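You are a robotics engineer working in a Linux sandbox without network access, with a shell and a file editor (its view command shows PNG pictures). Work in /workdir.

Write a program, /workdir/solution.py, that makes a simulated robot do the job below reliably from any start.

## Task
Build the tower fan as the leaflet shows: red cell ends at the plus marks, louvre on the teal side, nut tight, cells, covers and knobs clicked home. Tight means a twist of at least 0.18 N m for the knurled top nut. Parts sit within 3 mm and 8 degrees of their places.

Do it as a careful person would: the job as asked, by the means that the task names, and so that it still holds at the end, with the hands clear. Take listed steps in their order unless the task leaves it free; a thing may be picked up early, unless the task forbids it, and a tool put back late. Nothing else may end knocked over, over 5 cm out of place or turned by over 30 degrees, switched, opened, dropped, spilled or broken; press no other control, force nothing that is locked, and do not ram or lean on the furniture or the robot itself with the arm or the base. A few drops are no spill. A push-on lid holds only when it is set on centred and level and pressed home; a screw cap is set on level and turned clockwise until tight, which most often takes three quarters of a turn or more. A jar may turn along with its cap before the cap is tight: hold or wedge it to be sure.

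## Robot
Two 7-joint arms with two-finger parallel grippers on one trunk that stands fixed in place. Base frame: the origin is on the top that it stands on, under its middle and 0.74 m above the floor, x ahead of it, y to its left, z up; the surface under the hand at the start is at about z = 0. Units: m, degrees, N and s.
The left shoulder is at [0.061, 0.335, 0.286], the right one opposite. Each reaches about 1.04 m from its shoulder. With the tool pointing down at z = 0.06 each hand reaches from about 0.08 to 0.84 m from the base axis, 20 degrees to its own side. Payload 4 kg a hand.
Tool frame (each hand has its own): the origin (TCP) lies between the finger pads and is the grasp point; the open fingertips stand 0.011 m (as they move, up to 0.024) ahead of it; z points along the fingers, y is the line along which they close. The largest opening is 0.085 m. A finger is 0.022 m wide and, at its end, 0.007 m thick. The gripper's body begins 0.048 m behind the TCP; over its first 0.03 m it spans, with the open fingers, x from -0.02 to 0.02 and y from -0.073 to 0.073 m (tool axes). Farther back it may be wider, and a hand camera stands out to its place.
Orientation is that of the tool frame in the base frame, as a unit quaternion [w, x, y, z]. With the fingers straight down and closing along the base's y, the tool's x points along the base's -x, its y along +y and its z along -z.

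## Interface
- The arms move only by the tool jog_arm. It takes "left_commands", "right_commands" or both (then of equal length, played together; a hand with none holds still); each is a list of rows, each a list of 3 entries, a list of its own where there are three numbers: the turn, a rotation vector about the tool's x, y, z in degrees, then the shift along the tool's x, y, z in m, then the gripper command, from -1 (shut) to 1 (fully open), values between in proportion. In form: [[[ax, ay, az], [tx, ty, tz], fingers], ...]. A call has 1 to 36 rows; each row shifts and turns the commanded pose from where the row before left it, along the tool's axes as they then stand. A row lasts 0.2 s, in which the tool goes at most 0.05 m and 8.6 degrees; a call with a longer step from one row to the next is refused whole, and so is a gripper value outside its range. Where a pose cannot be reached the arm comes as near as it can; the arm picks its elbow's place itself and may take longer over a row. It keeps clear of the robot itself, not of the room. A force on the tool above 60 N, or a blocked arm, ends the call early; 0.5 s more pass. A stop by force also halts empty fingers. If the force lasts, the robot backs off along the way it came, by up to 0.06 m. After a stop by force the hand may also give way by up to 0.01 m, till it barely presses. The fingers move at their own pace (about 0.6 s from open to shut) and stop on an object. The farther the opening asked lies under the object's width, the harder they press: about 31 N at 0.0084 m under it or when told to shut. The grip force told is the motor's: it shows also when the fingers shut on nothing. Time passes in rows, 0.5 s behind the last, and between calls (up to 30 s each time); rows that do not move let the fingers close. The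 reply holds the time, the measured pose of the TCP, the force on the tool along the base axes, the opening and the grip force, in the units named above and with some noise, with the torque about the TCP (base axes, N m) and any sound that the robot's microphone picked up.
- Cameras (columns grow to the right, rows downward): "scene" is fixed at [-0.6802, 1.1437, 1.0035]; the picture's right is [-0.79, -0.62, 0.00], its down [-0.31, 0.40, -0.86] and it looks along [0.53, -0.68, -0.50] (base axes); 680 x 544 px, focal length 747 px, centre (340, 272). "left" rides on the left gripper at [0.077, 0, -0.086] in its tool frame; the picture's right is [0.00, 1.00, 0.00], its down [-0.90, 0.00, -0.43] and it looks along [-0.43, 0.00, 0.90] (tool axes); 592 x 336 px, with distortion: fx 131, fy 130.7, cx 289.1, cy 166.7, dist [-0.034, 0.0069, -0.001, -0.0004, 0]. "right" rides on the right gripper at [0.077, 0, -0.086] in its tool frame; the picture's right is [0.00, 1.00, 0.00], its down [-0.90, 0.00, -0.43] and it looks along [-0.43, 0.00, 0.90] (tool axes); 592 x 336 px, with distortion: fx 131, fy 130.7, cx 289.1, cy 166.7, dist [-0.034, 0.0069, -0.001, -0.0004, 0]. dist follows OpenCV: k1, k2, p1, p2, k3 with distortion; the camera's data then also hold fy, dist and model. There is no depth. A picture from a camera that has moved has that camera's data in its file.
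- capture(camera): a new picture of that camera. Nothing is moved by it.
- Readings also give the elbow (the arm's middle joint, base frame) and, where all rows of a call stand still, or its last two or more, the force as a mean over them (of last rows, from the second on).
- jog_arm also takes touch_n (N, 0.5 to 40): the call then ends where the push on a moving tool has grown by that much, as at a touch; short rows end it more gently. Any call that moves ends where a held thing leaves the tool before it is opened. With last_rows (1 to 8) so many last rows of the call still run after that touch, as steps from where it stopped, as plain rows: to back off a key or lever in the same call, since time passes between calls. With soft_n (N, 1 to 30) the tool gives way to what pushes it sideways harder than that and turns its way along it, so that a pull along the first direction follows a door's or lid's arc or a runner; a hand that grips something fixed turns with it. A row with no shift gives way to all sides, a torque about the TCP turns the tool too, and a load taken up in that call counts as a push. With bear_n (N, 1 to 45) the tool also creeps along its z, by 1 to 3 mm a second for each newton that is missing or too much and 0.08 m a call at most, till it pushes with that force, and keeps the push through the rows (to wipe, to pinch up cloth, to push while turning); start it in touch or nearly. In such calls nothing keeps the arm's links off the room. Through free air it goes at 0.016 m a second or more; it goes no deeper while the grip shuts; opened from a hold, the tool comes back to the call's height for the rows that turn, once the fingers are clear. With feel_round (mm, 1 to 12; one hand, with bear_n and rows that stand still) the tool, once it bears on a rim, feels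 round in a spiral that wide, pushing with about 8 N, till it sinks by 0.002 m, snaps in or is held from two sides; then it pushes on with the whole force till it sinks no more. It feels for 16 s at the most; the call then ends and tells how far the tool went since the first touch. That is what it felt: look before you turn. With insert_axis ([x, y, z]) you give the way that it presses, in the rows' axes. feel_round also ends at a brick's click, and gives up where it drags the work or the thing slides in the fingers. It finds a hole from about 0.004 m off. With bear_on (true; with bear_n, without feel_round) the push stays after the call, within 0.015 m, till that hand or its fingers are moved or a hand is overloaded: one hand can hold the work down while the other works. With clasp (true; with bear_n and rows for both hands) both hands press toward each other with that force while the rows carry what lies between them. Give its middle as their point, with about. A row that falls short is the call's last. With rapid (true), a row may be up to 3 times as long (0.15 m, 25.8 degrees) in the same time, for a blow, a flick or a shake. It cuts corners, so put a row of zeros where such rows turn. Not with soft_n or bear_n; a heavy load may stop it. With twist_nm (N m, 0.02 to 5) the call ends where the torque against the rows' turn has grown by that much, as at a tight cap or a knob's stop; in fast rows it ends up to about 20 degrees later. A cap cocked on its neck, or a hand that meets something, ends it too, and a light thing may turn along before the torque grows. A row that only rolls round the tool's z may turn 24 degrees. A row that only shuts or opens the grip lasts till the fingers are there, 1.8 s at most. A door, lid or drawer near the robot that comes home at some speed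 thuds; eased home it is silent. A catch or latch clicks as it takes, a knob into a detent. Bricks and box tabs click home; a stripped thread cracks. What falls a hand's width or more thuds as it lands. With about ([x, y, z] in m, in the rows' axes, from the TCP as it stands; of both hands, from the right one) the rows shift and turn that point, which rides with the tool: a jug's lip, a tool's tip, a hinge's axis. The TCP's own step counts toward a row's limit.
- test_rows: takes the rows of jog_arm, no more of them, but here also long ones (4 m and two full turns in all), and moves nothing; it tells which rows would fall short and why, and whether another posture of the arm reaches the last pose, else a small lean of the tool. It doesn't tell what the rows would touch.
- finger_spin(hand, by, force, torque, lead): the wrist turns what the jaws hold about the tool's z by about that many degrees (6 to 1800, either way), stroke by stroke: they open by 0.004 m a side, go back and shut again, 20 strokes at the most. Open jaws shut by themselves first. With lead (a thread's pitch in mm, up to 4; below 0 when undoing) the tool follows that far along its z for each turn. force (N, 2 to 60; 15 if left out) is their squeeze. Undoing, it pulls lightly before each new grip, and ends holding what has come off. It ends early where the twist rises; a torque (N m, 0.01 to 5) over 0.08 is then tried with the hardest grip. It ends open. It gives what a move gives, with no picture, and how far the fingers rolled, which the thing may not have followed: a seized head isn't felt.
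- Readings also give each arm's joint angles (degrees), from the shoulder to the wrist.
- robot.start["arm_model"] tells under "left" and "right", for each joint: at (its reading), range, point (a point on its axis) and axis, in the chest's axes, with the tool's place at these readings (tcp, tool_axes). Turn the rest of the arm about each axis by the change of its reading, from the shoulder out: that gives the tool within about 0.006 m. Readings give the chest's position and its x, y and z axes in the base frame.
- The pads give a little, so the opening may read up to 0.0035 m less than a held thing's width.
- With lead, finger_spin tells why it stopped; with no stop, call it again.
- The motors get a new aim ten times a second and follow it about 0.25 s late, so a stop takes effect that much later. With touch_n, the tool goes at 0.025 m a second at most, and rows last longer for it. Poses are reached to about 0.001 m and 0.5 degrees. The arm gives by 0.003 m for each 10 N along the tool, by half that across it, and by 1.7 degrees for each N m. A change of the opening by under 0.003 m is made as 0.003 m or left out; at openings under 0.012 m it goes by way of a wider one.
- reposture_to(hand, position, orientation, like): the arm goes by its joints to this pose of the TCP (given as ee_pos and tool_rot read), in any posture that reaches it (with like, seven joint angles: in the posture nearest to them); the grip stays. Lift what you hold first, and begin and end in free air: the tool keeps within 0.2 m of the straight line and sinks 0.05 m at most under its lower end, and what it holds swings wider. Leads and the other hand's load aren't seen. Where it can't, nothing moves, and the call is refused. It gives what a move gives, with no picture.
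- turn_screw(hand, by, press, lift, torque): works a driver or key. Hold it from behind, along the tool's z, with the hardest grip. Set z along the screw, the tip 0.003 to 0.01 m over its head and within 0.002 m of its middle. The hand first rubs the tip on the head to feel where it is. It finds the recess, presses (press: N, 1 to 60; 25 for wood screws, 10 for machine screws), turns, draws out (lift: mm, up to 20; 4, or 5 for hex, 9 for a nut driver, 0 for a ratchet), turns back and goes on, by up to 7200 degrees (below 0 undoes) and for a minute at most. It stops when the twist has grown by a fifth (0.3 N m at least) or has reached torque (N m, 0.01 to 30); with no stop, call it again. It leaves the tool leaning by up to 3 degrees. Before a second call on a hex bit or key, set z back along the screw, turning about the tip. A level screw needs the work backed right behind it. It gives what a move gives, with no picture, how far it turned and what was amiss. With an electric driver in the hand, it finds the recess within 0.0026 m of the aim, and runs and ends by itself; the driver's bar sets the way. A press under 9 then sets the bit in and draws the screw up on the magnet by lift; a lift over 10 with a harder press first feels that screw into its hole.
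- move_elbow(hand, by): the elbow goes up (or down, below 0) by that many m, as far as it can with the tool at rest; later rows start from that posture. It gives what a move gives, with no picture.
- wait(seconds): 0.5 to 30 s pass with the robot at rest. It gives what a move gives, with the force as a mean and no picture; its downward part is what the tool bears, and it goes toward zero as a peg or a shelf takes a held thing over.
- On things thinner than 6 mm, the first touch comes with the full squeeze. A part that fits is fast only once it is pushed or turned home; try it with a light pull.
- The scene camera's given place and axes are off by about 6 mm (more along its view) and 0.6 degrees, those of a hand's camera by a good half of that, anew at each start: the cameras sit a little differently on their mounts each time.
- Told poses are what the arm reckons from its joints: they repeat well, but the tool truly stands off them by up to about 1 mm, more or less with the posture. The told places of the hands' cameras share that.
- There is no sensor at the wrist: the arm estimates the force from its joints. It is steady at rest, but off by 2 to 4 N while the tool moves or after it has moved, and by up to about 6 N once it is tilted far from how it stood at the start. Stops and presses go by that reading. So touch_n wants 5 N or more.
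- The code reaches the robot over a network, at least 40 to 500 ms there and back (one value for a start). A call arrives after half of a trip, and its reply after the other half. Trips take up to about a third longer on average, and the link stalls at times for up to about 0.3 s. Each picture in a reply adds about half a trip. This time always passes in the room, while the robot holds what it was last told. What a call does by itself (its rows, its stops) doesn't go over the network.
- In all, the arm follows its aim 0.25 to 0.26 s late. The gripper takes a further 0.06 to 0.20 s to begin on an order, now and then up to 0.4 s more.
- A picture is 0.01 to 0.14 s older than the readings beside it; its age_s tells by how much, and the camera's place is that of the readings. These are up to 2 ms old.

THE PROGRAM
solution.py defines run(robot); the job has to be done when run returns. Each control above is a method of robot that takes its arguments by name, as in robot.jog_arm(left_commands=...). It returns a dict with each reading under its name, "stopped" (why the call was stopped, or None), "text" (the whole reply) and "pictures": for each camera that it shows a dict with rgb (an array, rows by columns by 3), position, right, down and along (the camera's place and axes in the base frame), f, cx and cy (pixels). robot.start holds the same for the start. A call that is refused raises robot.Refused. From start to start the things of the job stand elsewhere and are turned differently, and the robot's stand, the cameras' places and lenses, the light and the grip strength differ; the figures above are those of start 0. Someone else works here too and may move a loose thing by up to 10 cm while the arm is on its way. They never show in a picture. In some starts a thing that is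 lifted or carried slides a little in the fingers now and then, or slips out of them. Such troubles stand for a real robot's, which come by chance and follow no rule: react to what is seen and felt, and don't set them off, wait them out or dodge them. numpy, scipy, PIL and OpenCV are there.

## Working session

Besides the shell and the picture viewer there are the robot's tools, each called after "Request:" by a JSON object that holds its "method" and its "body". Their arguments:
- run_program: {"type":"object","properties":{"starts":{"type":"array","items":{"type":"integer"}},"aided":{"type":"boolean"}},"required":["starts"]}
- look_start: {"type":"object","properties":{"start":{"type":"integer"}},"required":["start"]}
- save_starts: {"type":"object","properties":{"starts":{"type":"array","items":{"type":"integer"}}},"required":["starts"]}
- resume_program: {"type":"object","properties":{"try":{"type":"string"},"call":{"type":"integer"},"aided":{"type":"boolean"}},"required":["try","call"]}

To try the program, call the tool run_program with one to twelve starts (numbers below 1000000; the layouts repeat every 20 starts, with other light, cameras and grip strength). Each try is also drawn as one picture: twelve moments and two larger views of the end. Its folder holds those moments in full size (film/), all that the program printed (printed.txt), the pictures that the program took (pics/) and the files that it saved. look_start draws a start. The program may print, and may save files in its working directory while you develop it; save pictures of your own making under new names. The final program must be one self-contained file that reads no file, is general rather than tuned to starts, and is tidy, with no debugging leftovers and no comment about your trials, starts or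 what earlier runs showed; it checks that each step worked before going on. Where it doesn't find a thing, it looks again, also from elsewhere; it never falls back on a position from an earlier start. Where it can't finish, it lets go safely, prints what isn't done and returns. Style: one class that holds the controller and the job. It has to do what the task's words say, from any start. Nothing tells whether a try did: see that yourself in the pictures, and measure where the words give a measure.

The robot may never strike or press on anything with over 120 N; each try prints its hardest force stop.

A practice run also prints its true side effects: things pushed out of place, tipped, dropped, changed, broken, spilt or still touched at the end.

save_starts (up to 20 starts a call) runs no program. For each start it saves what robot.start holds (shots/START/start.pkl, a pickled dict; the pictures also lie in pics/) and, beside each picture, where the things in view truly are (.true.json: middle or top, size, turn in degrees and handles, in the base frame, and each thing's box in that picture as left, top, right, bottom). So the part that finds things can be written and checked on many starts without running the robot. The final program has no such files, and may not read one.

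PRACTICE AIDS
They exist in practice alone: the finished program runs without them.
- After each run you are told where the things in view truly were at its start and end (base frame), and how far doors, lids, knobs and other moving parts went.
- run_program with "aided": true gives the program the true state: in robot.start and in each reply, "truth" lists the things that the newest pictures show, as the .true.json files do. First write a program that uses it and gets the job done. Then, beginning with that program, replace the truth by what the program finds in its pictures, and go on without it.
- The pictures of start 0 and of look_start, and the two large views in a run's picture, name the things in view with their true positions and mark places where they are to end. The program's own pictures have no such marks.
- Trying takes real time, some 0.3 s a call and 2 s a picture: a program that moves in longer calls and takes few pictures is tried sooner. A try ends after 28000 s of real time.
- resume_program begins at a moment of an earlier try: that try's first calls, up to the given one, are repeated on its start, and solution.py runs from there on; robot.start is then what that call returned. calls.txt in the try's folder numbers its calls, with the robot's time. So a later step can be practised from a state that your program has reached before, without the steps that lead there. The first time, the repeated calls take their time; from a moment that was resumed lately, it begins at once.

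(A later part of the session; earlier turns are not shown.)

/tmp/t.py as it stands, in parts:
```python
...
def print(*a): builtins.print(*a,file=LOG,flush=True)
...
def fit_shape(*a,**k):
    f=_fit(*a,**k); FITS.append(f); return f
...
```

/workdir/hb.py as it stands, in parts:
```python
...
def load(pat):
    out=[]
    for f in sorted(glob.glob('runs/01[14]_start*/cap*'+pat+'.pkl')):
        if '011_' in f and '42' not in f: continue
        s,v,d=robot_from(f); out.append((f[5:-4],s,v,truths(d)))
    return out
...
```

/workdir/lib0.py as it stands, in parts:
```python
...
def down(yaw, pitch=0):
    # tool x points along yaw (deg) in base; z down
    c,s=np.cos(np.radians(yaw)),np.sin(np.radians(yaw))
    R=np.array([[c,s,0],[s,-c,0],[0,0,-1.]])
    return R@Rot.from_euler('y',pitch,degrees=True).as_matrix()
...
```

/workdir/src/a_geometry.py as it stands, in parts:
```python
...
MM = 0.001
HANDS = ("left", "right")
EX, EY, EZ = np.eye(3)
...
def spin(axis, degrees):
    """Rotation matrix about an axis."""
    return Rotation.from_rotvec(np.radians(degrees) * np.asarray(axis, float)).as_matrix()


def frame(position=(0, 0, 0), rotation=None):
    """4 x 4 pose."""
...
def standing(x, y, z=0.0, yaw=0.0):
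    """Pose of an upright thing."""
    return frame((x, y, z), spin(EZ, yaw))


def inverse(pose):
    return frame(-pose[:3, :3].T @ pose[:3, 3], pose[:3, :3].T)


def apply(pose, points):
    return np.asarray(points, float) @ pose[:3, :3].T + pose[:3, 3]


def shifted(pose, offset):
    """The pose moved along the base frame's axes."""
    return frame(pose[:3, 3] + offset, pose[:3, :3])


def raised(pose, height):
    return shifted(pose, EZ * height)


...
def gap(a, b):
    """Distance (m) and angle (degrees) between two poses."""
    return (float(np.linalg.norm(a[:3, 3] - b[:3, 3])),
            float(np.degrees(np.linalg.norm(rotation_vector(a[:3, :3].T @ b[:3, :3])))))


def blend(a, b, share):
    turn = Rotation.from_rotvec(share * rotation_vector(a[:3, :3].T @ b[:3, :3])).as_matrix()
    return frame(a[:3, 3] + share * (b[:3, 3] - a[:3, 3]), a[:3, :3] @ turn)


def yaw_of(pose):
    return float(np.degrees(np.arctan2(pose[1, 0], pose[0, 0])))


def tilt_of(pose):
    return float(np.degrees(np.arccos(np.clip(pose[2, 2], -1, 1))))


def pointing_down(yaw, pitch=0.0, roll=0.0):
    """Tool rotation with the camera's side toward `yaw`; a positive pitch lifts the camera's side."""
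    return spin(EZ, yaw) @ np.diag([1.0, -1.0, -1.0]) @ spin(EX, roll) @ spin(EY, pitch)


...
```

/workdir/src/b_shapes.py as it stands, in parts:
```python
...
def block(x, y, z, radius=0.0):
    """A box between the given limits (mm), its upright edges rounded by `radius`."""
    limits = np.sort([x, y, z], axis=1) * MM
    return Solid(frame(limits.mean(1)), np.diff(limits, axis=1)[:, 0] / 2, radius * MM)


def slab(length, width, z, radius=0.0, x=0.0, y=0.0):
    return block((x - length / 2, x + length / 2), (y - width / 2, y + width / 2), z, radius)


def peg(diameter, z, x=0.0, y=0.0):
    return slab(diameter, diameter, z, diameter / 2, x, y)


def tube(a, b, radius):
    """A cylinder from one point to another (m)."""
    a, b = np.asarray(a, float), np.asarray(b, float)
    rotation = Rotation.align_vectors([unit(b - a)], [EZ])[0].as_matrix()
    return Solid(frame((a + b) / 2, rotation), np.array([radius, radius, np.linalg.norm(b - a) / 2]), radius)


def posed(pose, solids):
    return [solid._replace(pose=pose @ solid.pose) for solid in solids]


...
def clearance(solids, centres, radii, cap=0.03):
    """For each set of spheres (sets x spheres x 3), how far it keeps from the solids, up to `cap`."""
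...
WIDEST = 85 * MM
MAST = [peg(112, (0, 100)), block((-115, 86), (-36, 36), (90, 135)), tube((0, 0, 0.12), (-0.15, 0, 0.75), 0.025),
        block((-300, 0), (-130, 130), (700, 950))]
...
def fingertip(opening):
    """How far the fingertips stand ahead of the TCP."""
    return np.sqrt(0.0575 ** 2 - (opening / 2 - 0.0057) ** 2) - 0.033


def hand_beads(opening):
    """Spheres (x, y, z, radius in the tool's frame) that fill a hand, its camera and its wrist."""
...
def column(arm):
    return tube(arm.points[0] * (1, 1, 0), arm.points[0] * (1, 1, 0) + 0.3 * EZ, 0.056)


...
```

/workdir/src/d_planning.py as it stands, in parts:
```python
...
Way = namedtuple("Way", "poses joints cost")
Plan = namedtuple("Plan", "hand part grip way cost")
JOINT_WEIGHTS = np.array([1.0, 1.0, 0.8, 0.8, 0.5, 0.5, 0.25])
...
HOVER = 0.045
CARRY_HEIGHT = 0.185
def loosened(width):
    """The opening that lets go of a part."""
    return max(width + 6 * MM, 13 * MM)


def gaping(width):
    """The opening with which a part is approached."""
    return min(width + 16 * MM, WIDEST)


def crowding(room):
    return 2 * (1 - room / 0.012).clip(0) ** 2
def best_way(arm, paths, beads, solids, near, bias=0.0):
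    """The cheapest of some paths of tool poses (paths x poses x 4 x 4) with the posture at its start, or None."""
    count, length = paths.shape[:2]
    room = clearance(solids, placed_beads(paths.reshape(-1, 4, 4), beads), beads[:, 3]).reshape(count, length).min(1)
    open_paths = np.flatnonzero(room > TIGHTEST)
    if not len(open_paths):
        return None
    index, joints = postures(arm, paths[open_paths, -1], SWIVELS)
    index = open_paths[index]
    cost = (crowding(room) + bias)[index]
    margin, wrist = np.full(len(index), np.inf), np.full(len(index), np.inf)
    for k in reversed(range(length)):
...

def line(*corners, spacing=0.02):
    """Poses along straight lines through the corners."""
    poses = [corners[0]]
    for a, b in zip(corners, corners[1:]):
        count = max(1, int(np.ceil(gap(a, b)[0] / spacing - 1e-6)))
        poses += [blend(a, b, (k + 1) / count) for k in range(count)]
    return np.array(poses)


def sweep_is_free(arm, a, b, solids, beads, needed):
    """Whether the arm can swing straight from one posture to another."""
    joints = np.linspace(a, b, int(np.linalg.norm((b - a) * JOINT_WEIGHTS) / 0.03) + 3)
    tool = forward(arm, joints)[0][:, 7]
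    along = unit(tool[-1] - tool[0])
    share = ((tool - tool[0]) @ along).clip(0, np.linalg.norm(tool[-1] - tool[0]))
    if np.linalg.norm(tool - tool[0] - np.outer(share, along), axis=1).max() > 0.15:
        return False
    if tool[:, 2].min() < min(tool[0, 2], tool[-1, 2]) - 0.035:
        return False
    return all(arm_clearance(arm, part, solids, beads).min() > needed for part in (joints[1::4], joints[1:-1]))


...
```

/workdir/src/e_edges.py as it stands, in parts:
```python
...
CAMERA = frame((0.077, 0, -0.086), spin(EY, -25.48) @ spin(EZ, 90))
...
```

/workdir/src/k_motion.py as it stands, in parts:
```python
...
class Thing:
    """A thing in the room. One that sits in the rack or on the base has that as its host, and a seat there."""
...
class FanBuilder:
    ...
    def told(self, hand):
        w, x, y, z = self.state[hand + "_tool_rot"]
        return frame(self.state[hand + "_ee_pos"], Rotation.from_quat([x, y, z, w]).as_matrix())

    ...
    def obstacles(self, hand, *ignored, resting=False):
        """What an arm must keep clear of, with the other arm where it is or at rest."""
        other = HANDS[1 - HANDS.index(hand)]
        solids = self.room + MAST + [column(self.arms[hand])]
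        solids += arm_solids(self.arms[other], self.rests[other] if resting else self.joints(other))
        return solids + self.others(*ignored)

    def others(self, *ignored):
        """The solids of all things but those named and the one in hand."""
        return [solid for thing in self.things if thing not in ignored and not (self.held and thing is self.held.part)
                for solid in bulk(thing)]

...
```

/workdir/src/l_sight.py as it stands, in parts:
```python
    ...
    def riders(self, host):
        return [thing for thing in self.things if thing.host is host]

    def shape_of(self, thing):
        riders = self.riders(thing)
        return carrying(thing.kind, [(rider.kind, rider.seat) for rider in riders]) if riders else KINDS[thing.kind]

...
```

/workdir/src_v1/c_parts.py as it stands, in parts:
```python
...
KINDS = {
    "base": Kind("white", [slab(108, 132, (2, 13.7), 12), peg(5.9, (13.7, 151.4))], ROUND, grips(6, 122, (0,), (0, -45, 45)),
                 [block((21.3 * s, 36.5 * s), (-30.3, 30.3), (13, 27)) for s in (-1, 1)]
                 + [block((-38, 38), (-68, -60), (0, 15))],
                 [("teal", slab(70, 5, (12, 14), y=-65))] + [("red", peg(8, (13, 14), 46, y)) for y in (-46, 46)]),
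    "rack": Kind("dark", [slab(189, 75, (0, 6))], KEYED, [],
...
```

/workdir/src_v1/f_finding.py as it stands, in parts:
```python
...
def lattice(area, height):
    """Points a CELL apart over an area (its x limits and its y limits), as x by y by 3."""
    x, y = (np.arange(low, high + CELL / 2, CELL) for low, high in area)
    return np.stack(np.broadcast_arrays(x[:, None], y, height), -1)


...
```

```bash
cd /workdir && cp -r src src_v2 && export OMP_NUM_THREADS=1 OPENBLAS_NUM_THREADS=1 && cat > hb2.py <<'E'
exec(open('/workdir/hb.py').read().split("if __name__")[0])
KINDS['side'].solids.extend([slab(0.2,4.2,(-59,59),0,-5,y) for y in(-22.3,22.3)])
for kind in ('side','louvre','mesh'):
  D=load('take_'+kind)
  for first,sp in ((0,(2,2,.3,1,1,1.5)),(0,(1,1,.3,.5,.5,1)),(1,(1,1,.3,.5,.5,1)),(1,(.6,.6,.3,.5,.5,.6)),(1,(.6,1,.3,1,.4,.6)),(1,(0,0,0,0,0,0))):
    E=[]
    for f,s,v,T in D:
        tool=v.told@inverse(CAMERA); p=min([t for t in s.things if t.kind==kind and t.host is not s.base],key=lambda t:np.linalg.norm((t.pose[:3,3]-tool[:3,3])[:2]))
        ts=[t for t in T if t.kind==kind]; t=min(ts,key=lambda t:gap(t.pose,p.pose)[0])
        if gap(t.pose,p.pose)[0]>0.01 or not p.host: continue
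        pose=p.pose; sup=0
        if first:
            h=p.host; fit=fit_shape([v],s.shape_of(h).solids,h.pose,(1.5,1.5,.6,0,0,1),s.others(h,*s.riders(h))+posed(h.pose,KINDS['rack'].extras)); pose=fit.pose@p.seat; sup=fit.support
        n=fit_shape([v],KINDS[kind].solids,pose,sp,s.others(p))
        # error at the gripped end, with the camera's common error (rack's true place) left in
        tp=t.pose.copy()
        if kind!='side': tp=t.pose@frame(rotation=spin(EX,-t.t['tilt']*np.sign(t.pose[:3,1]@p.pose[:3,1])))
        e=(apply(n.pose,[0,0,.045])-apply(tp,[0,0,.045]))@p.pose[:3,:3]
        E.append(np.r_[e*1000,(yaw_of(n.pose)-t.t['yaw']+90)%180-90,tilt_of(n.pose)-t.t['tilt'],n.support,sup])
    E=np.array(E); print(kind,first,sp,len(E),'rms',np.sqrt((E[:,:5]**2).mean(0)).round(2),'max',np.abs(E[:,:5]).max(0).round(1),'minsup',E[:,5:].min(0).round(2))
E
python hb2.py
```

```text
side 0 (2, 2, 0.3, 1, 1, 1.5) 21 rms [0.78 1.   0.14 0.41 0.55] max [1.8 1.6 0.4 0.9 1.1] minsup [0.4 0. ]
side 0 (1, 1, 0.3, 0.5, 0.5, 1) 21 rms [0.78 1.   0.17 0.42 0.4 ] max [1.9 1.6 0.4 1.  0.7] minsup [0.4 0. ]
side 1 (1, 1, 0.3, 0.5, 0.5, 1) 21 rms [0.86 1.   0.58 0.41 0.31] max [2.  1.6 1.1 0.8 0.6] minsup [0.41 0.52]
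side 1 (0.6, 0.6, 0.3, 0.5, 0.5, 0.6) 21 rms [0.86 1.   0.58 0.44 0.3 ] max [2.  1.6 1.1 0.8 0.6] minsup [0.41 0.52]
side 1 (0.6, 1, 0.3, 1, 0.4, 0.6) 21 rms [0.86 1.   0.57 0.44 0.39] max [2.  1.6 1.1 0.9 0.9] minsup [0.41 0.52]
side 1 (0, 0, 0, 0, 0, 0) 21 rms [0.9  1.05 0.59 0.52 0.  ] max [1.6 1.8 1.2 0.9 0. ] minsup [0.4  0.52]
louvre 0 (2, 2, 0.3, 1, 1, 1.5) 10 rms [0.82 1.47 0.66 0.48 0.55] max [1.2 3.4 0.9 1.  0.9] minsup [0.65 0.  ]
louvre 0 (1, 1, 0.3, 0.5, 0.5, 1) 10 rms [0.81 1.41 0.66 0.52 0.31] max [1.2 3.2 0.8 1.2 0.5] minsup [0.64 0.  ]
louvre 1 (1, 1, 0.3, 0.5, 0.5, 1) 10 rms [0.82 1.26 0.45 0.57 0.42] max [1.2 3.  0.8 1.  0.7] minsup [0.64 0.63]
louvre 1 (0.6, 0.6, 0.3, 0.5, 0.5, 0.6) 10 rms [0.81 1.2  0.43 0.61 0.34] max [1.2 2.8 0.8 1.1 0.6] minsup [0.63 0.63]
louvre 1 (0.6, 1, 0.3, 1, 0.4, 0.6) 10 rms [0.81 1.2  0.44 0.62 0.28] max [1.2 2.8 0.8 1.1 0.5] minsup [0.64 0.63]
louvre 1 (0, 0, 0, 0, 0, 0) 10 rms [0.81 0.89 0.4  0.72 0.  ] max [1.3 1.8 0.7 1.2 0. ] minsup [0.57 0.63]
mesh 0 (2, 2, 0.3, 1, 1, 1.5) 10 rms [1.09 1.06 0.45 0.51 0.44] max [1.7 2.2 0.6 0.9 1. ] minsup [0.52 0.  ]
mesh 0 (1, 1, 0.3, 0.5, 0.5, 1) 10 rms [1.07 1.05 0.43 0.5  0.28] max [1.7 2.2 0.6 1.1 0.7] minsup [0.52 0.  ]
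mesh 1 (1, 1, 0.3, 0.5, 0.5, 1) 10 rms [1.07 1.19 0.45 0.44 0.23] max [1.7 2.1 0.8 0.8 0.6] minsup [0.54 0.62]
mesh 1 (0.6, 0.6, 0.3, 0.5, 0.5, 0.6) 10 rms [1.06 1.19 0.45 0.43 0.24] max [1.7 2.1 0.8 0.7 0.7] minsup [0.54 0.62]
mesh 1 (0.6, 1, 0.3, 1, 0.4, 0.6) 10 rms [1.07 1.19 0.45 0.42 0.2 ] max [1.7 2.1 0.8 0.7 0.5] minsup [0.54 0.62]
mesh 1 (0, 0, 0, 0, 0, 0) 10 rms [0.96 1.19 0.47 0.47 0.  ] max [1.7 1.9 0.8 0.9 0. ] minsup [0.52 0.62]
```

```bash
cd /workdir && cat > src/c_parts.py <<'E'


# ---------------------------------------------------------------- the fan's parts
# The base's frame has its origin on the table, x toward the plus marks and the teal strip toward -y.
# Any other part's frame has its origin in the part's middle and z up as the part is built in.
# A kind has its shape (solids), the turns that leave it the same, the grips that build it in, the ways it can
# lie (rests), more that it takes up (extras), and coloured spots to know it by.

Grip = namedtuple("Grip", "pose width cost")
Kind = namedtuple("Kind", "colour solids turns grips rests extras spots", defaults=[[], []])
Step = namedtuple("Step", "name kind seat entry slack release push spot")


def grips(width, low, yaws, pitches, cost=0.0, ahead=0):
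    """Grips across `width` whose pads reach down to `low`, `ahead` of the part's middle (mm)."""
    result = []
    for yaw, pitch in itertools.product(yaws, pitches):
        rotation, lean = pointing_down(yaw, pitch), np.sin(np.radians(pitch))
        tip = spin(EZ, yaw) @ np.array([10 * lean + ahead, 0, low + 11 * abs(lean)]) * MM
        pose = frame(tip - rotation[:, 2] * fingertip(width * MM), rotation)
        result.append(Grip(pose, width * MM, cost + (pitch / 60) ** 2))
    return result


def upright_turns(count):
    return [standing(0, 0, 0, yaw) for yaw in np.arange(count) * 360 / count]


def either_way_up(poses, axis):
    return poses + [pose @ frame(rotation=spin(axis, 180)) for pose in poses]


ROUND, TWOFOLD, KEYED = upright_turns(24), upright_turns(2), upright_turns(1)
LENGTHWISE, CROSSWISE = (0, 180), (90, 270)
LEANS = (0, 12, -12, 24, -24, 36, -36, 48, -48, 60)
ROD_LEANS = (0, -35, -42, 55, 62)
SPARE_LEANS = (0, 24, -24, -30, 36, -36, -42, 48, 54, 60, 66)
UP, OVER, ON_SIDE, ON_END = np.eye(3), spin(EX, 180), spin(EX, 90), spin(EY, 90)
PANEL = slab(55, 3, (-58.5, 58.5))
GROOVES = [slab(0.2, 4.2, (-59, 59), 0, -5, y) for y in (-22.3, 22.3)]
RACKED = [("side", standing(-75 * MM, 0, 65 * MM, 180)), ("side", standing(-25 * MM, 0, 65 * MM))] + [
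    (kind, frame((56 * MM, y * MM, 64.5 * MM), spin(EX, -3))) for kind, y in (("louvre", -21), ("mesh", 27))]
KINDS = {
    "base": Kind("white", [slab(108, 132, (2, 13.7), 12), peg(5.9, (13.7, 151.4))], ROUND,
                 grips(6, 122, (0,), (0, -45, 45)) + grips(6, 135, (0,), (0, -45, 45), 0.5), [UP],
                 [block((21.3 * s, 36.5 * s), (-30.3, 30.3), (13, 27)) for s in (-1, 1)]
                 + [block((-38, 38), (-68, -60), (0, 15))],
                 [("teal", slab(70, 5, (12, 14), y=-65))] + [("red", peg(8, (13, 14), 46, y)) for y in (-46, 46)]),
    "rack": Kind("dark", [slab(189, 75, (0, 6))], KEYED, [], [UP],
                 [slab(24, 44, (6, 24), x=x) for x in (-75, -25)] + [slab(44, 16, (6, 24), 0, 56, y) for y in (-24, 24)]),
    "cell": Kind("green", [tube((-0.0325, 0, 0), (0.0325, 0, 0), 0.0088)], KEYED,
                 grips(18, -7, LENGTHWISE, LEANS + (30, -30)), [UP], spots=[("red", slab(10, 16, (0, 6), x=27))]),
    "cover": Kind("cream", [slab(75, 29, (-11, 11))], TWOFOLD,
                  grips(29, -6, LENGTHWISE, LEANS + (30, -30)), [UP, ON_SIDE, ON_END, OVER]),
    "motor": Kind("dark", [peg(40, (-9, 9))], either_way_up(ROUND, EX),
                  grips(40, -4, (0,), ROD_LEANS), [UP, ON_END], spots=[("black", peg(7, (8, 9)))]),
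    "drum": Kind("blue", [peg(39, (-16, 16))], either_way_up(ROUND, EX), grips(39, -10, (0,), ROD_LEANS), [UP, ON_END]),
    "side": Kind("white", [slab(10, 54, (-59, 59))] + GROOVES, either_way_up(KEYED, EX),
                 grips(54, 30, (0,), LEANS) + grips(54, 30, (180,), LEANS, 0.3), [UP, ON_END, ON_END.T, ON_SIDE]),
    "louvre": Kind("teal", [PANEL], either_way_up(TWOFOLD, EX), grips(55, 38, CROSSWISE, LEANS), [ON_SIDE]),
    "mesh": Kind("pale", [PANEL], either_way_up(TWOFOLD, EX), grips(55, 38, CROSSWISE, LEANS), [ON_SIDE]),
    "plate": Kind("white", [slab(75, 58, (-8.5, 2.2))], TWOFOLD, grips(58, -8, LENGTHWISE, LEANS), [UP, ON_END, OVER],
                  [peg(4, (2.2, 11), x) for x in (-26, 26)] + [slab(60, 44, (-11, -8.5))]),
    "nut": Kind("pale", [peg(24.2, (-1.5, 10)), peg(15, (-10, -1.5))], ROUND, grips(25, 0, (0,), (0,)), [UP, ON_END, OVER]),
    "knob": Kind("teal", [peg(15.3, (-7, 7))], ROUND, grips(16, -4, (0,), LEANS), [UP, ON_END, OVER]),
}


def bulk(thing):
    """All that a thing takes up where it is."""
    return posed(thing.pose, KINDS[thing.kind].solids + KINDS[thing.kind].extras)


def carrying(name, riders):
    """The base or the rack as one shape with the parts (kind and seat) that it carries."""
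    kind = KINDS[name]
    shapes = [(KINDS[rider].colour, posed(seat, KINDS[rider].solids)) for rider, seat in riders]
    return kind._replace(solids=kind.solids + [solid for _, solids in shapes for solid in solids],
                         spots=kind.spots or [(colour, solids[0]) for colour, solids in shapes])


def limits_of(solids):
    """The lowest and the highest corner of the box round some solids."""
    reach = np.array([np.abs(solid.pose[:3, :3]) @ solid.half for solid in solids])
    middles = np.array([solid.pose[:3, 3] for solid in solids])
    return (middles - reach).min(0), (middles + reach).max(0)


def resting(kind, rotation):
    """The pose of a thing that rests on the table at the origin."""
    pose = frame(rotation=rotation)
    return raised(pose, -limits_of(posed(pose, kind.solids + kind.extras))[0][2])


def spare_grips(part):
    """Grips of all sorts on a part as it lies."""
    kind = KINDS[part.kind]
    rest = frame(rotation=max(kind.rests, key=lambda r: max(r[2] @ (part.pose @ turn)[2, :3] for turn in kind.turns)))
    low, high = np.divide(limits_of(posed(rest, kind.solids[:1])), MM)
    floor = limits_of(posed(rest, kind.solids + kind.extras))[0][2] / MM
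    depth = max(floor + min(2, (high[2] - floor) / 2 - 2.5), high[2] - 20)
    result = []
    for across, yaws in ((1, LENGTHWISE), (0, CROSSWISE)):
        width, end = high[across] - low[across], high[1 - across] - 14
        if width < WIDEST / MM - 6:
            for ahead in (0, 5, -5) if end < 12 else (0, end, -end):
                result += grips(width, depth, yaws, SPARE_LEANS, 0.3 * bool(ahead) + width / 150, ahead)
    return [grip._replace(pose=inverse(rest) @ grip.pose) for grip in result]


def step(name, kind, place, entry, slack, yaw=0, release=0, push=0, spot=0):
    """Lengths in mm. A part meets the tower `entry` over its place, and is inside its guides at `slack` over it.

    It is let go `release` over its place, then pressed with `push` N on its top, `spot` along y from its middle.
    """
    return Step(name, kind, standing(*np.multiply(place, MM), yaw), entry * MM, slack * MM, release * MM, push, spot * MM)


CLICK, FIRM = 32, 14
STEPS = [
    step("first cell", "cell", (0, -46.1, 23), 14, 7.5, push=CLICK),
    step("second cell", "cell", (0, 46.1, 23), 14, 7.5, push=CLICK),
    step("first cover", "cover", (0, -46.1, 25), 19, 6, push=CLICK),
    step("second cover", "cover", (0, 46.1, 25), 19, 6, push=CLICK),
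    step("ring motor", "motor", (0, 0, 23), 138, 18, release=10),
    step("first drum", "drum", (0, 0, 48), 120, 8),
    step("second drum", "drum", (0, 0, 80), 88, 8),
    step("third drum", "drum", (0, 0, 112), 56, 8),
    step("first side", "side", (29, 0, 73), 13, 5, push=FIRM),
    step("second side", "side", (-29, 0, 73), 13, 5, yaw=180, push=FIRM),
    step("louvre", "louvre", (0, -22.4, 72.5), 118, 40, release=24, push=FIRM, spot=-4.5),
    step("mesh", "mesh", (0, 22.4, 72.5), 118, 40, release=24, push=FIRM, spot=4.5),
    step("top plate", "plate", (0, 0, 137), 24, 3.5, push=FIRM, spot=21),
    step("nut", "nut", (0, 0, 149.5), 13, 9.5, release=5),
    step("first knob", "knob", (26.1, 0, 146.5), 9, 4.5, push=CLICK),
    step("second knob", "knob", (-26.1, 0, 146.5), 9, 4.5, push=CLICK),
]


def presses(step):
    """Poses of the shut fingers, in the base's frame, that rest on a part in its seat, and what each costs."""
    kind = KINDS[step.kind]
    spot = step.seat[:3, 3] + (0, step.spot, limits_of(kind.solids)[1][2])
    poses, costs = [], []
    for yaw, pitch in itertools.product(range(0, 360, 30 if kind.turns is ROUND else 180), LEANS):
        rotation = pointing_down(yaw, pitch)
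        poses.append(frame(spot + rotation @ (np.sign(pitch) * 10.5 * MM, 0, -fingertip(0)), rotation))
        costs.append((pitch / 45) ** 2)
    return np.array(poses), np.array(costs)
E
cat > src/m_plan.py <<'E'

    # ------------------------------------------------------------ choosing grips and places

    def put_way(self, hand, kind, in_hand, width, goals, solids, near):
        """The best way down to one of the goals for a part that is held as `in_hand` tells."""
        paths = []
        for goal in goals:
            bottom = limits_of(posed(goal, KINDS[kind].solids))[0][2]
            lift = 0.05 if kind == "base" else max(CARRY_HEIGHT - bottom, 0.04)
            ends = [turn @ inverse(in_hand) for turn in KINDS[kind].turns]
            paths += [line(raised(goal, lift), goal, count=6) @ end for end in ends if (goal @ end)[2, 2] < 0.2]
        return best_way(self.arms[hand], paths, hand_beads(loosened(width)), solids, near)

    def take_way(self, hand, part, grip, solids):
        """The best way to a grip, with the fingers wide open if there is room; the way and the opening."""
        targets = [part.pose @ turn @ grip.pose for turn in KINDS[part.kind].turns]
        paths = [way_down(at) for at in targets if at[2, 2] < -0.3 and abs(at[2, 1]) < 0.5]
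        for play in (16 * MM, 8 * MM):
            opening = min(grip.width + play, WIDEST)
            way = best_way(self.arms[hand], paths, hand_beads(opening), solids, self.rests[hand])
            if way:
                return way, opening
        return None, None

    def plan(self, part, goals, grips):
        """The hand, grip and way that take a part up so that it can be put at one of the goals, or None."""
        best = None
        solids = {hand: self.obstacles(hand, part, resting=True) for hand in HANDS}
        body = posed(part.pose, KINDS[part.kind].solids)
        for grip, hand in itertools.product(sorted(grips, key=lambda g: g.cost), HANDS):
            if best and grip.cost + 1 >= best.cost:
                break
            take, opening = self.take_way(hand, part, grip, solids[hand] + body)
            if take and (not best or grip.cost + take.cost < best.cost):
                put = self.put_way(hand, part.kind, inverse(grip.pose), grip.width, goals, solids[hand], take.joints)
                if put and (not best or grip.cost + take.cost + put.cost < best.cost):
                    best = Plan(hand, part, grip, opening, take, grip.cost + take.cost + put.cost)
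        return best

    def has_room(self, pose, limit):
        """Whether the parts still to come can be built in, at a cost under `limit`, on a base at `pose`."""
        solids = {hand: self.obstacles(hand, self.base, *self.riders(self.base), resting=True) for hand in HANDS}
        tower = bulk(Thing("base", pose))
        for step in STEPS:
            goals = [raised(pose @ step.seat, step.release)]
            ways = (self.put_way(hand, step.kind, inverse(grip.pose), grip.width, goals, solids[hand] + tower,
                                 self.rests[hand]) for grip in KINDS[step.kind].grips for hand in HANDS)
            if not self.seated(step) and not any(way and way.cost < limit for way in ways):
                return False
            tower += bulk(Thing(step.kind, pose @ step.seat))
        return True

    def free_places(self, thing, margin):
        """Places on the table in front of the robot where a thing can stand, and how much room each has round it."""
        places = lattice(((0.15, 0.39), (-0.3, 0.3)), 0.012)[::5, ::5].reshape(-1, 3)
        solids = self.others(thing, *self.riders(thing)) + self.room[1:] + MAST + [column(a) for a in self.arms.values()]
        room = clearance(solids, places[:, None], np.array([np.linalg.norm(KINDS[thing.kind].solids[0].half)]), 0.1)
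        return places[room > margin, :2], room[room > margin]

    def open_places(self, part, rest):
        """Poses in which a part rests on the table in the given way with much room round it, the best first."""
        places, room = self.free_places(part, 0.005)
        merit = room.round(2) - 0.05 * np.linalg.norm(places - (0.27, 0), axis=1) + self.rng.normal(0, 0.005, len(room))
        kind, yaw = KINDS[part.kind], yaw_of(self.base.pose)
        is_round = len(kind.turns) >= len(ROUND) and abs(rest[2, 2]) > 0.9
        return [standing(x, y, 0, yaw + turn) @ resting(kind, rest) for x, y in places[np.argsort(-merit)[:12:3]]
                for turn in range(0, 360, 360 if is_round else 60)]
E
python - <<'E'
import re
p='/workdir/src/d_planning.py'; s=open(p).read()
s=s.replace('"hand part grip way cost"','"hand part grip opening way cost"')
s=s.replace('''def gaping(width):
    """The opening with which a part is approached."""
    return min(width + 16 * MM, WIDEST)


''','')
s=s.replace('''    count, length = paths.shape[:2]
    room''','''    if not len(paths):
        return None
    paths = np.array(paths)
    count, length = paths.shape[:2]
    room''')
a=s.index('def line('); b=s.index('def sweep_is_free')
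s=s[:a]+'''def line(a, b, count):
    """Poses along a straight line, with both ends."""
    return np.array([blend(a, b, share) for share in np.linspace(0, 1, count)])


def way_down(at):
    """Poses that lead from afar to the hovering place over a tool pose, and from there straight down."""
    hover = raised(at, HOVER)
    return [shifted(hover, 0.04 * EZ - 0.03 * at[:3, 2]), hover, raised(at, HOVER / 2), at]


'''+s[b:]
open(p,'w').write(s)
E
grep -n "line(" src/*.py | grep -v outline
```

```text
src/d_planning.py:57:def line(a, b, count):
src/m_plan.py:11:            paths += [line(raised(goal, lift), goal, count=6) @ end for end in ends if (goal @ end)[2, 2] < 0.2]
```

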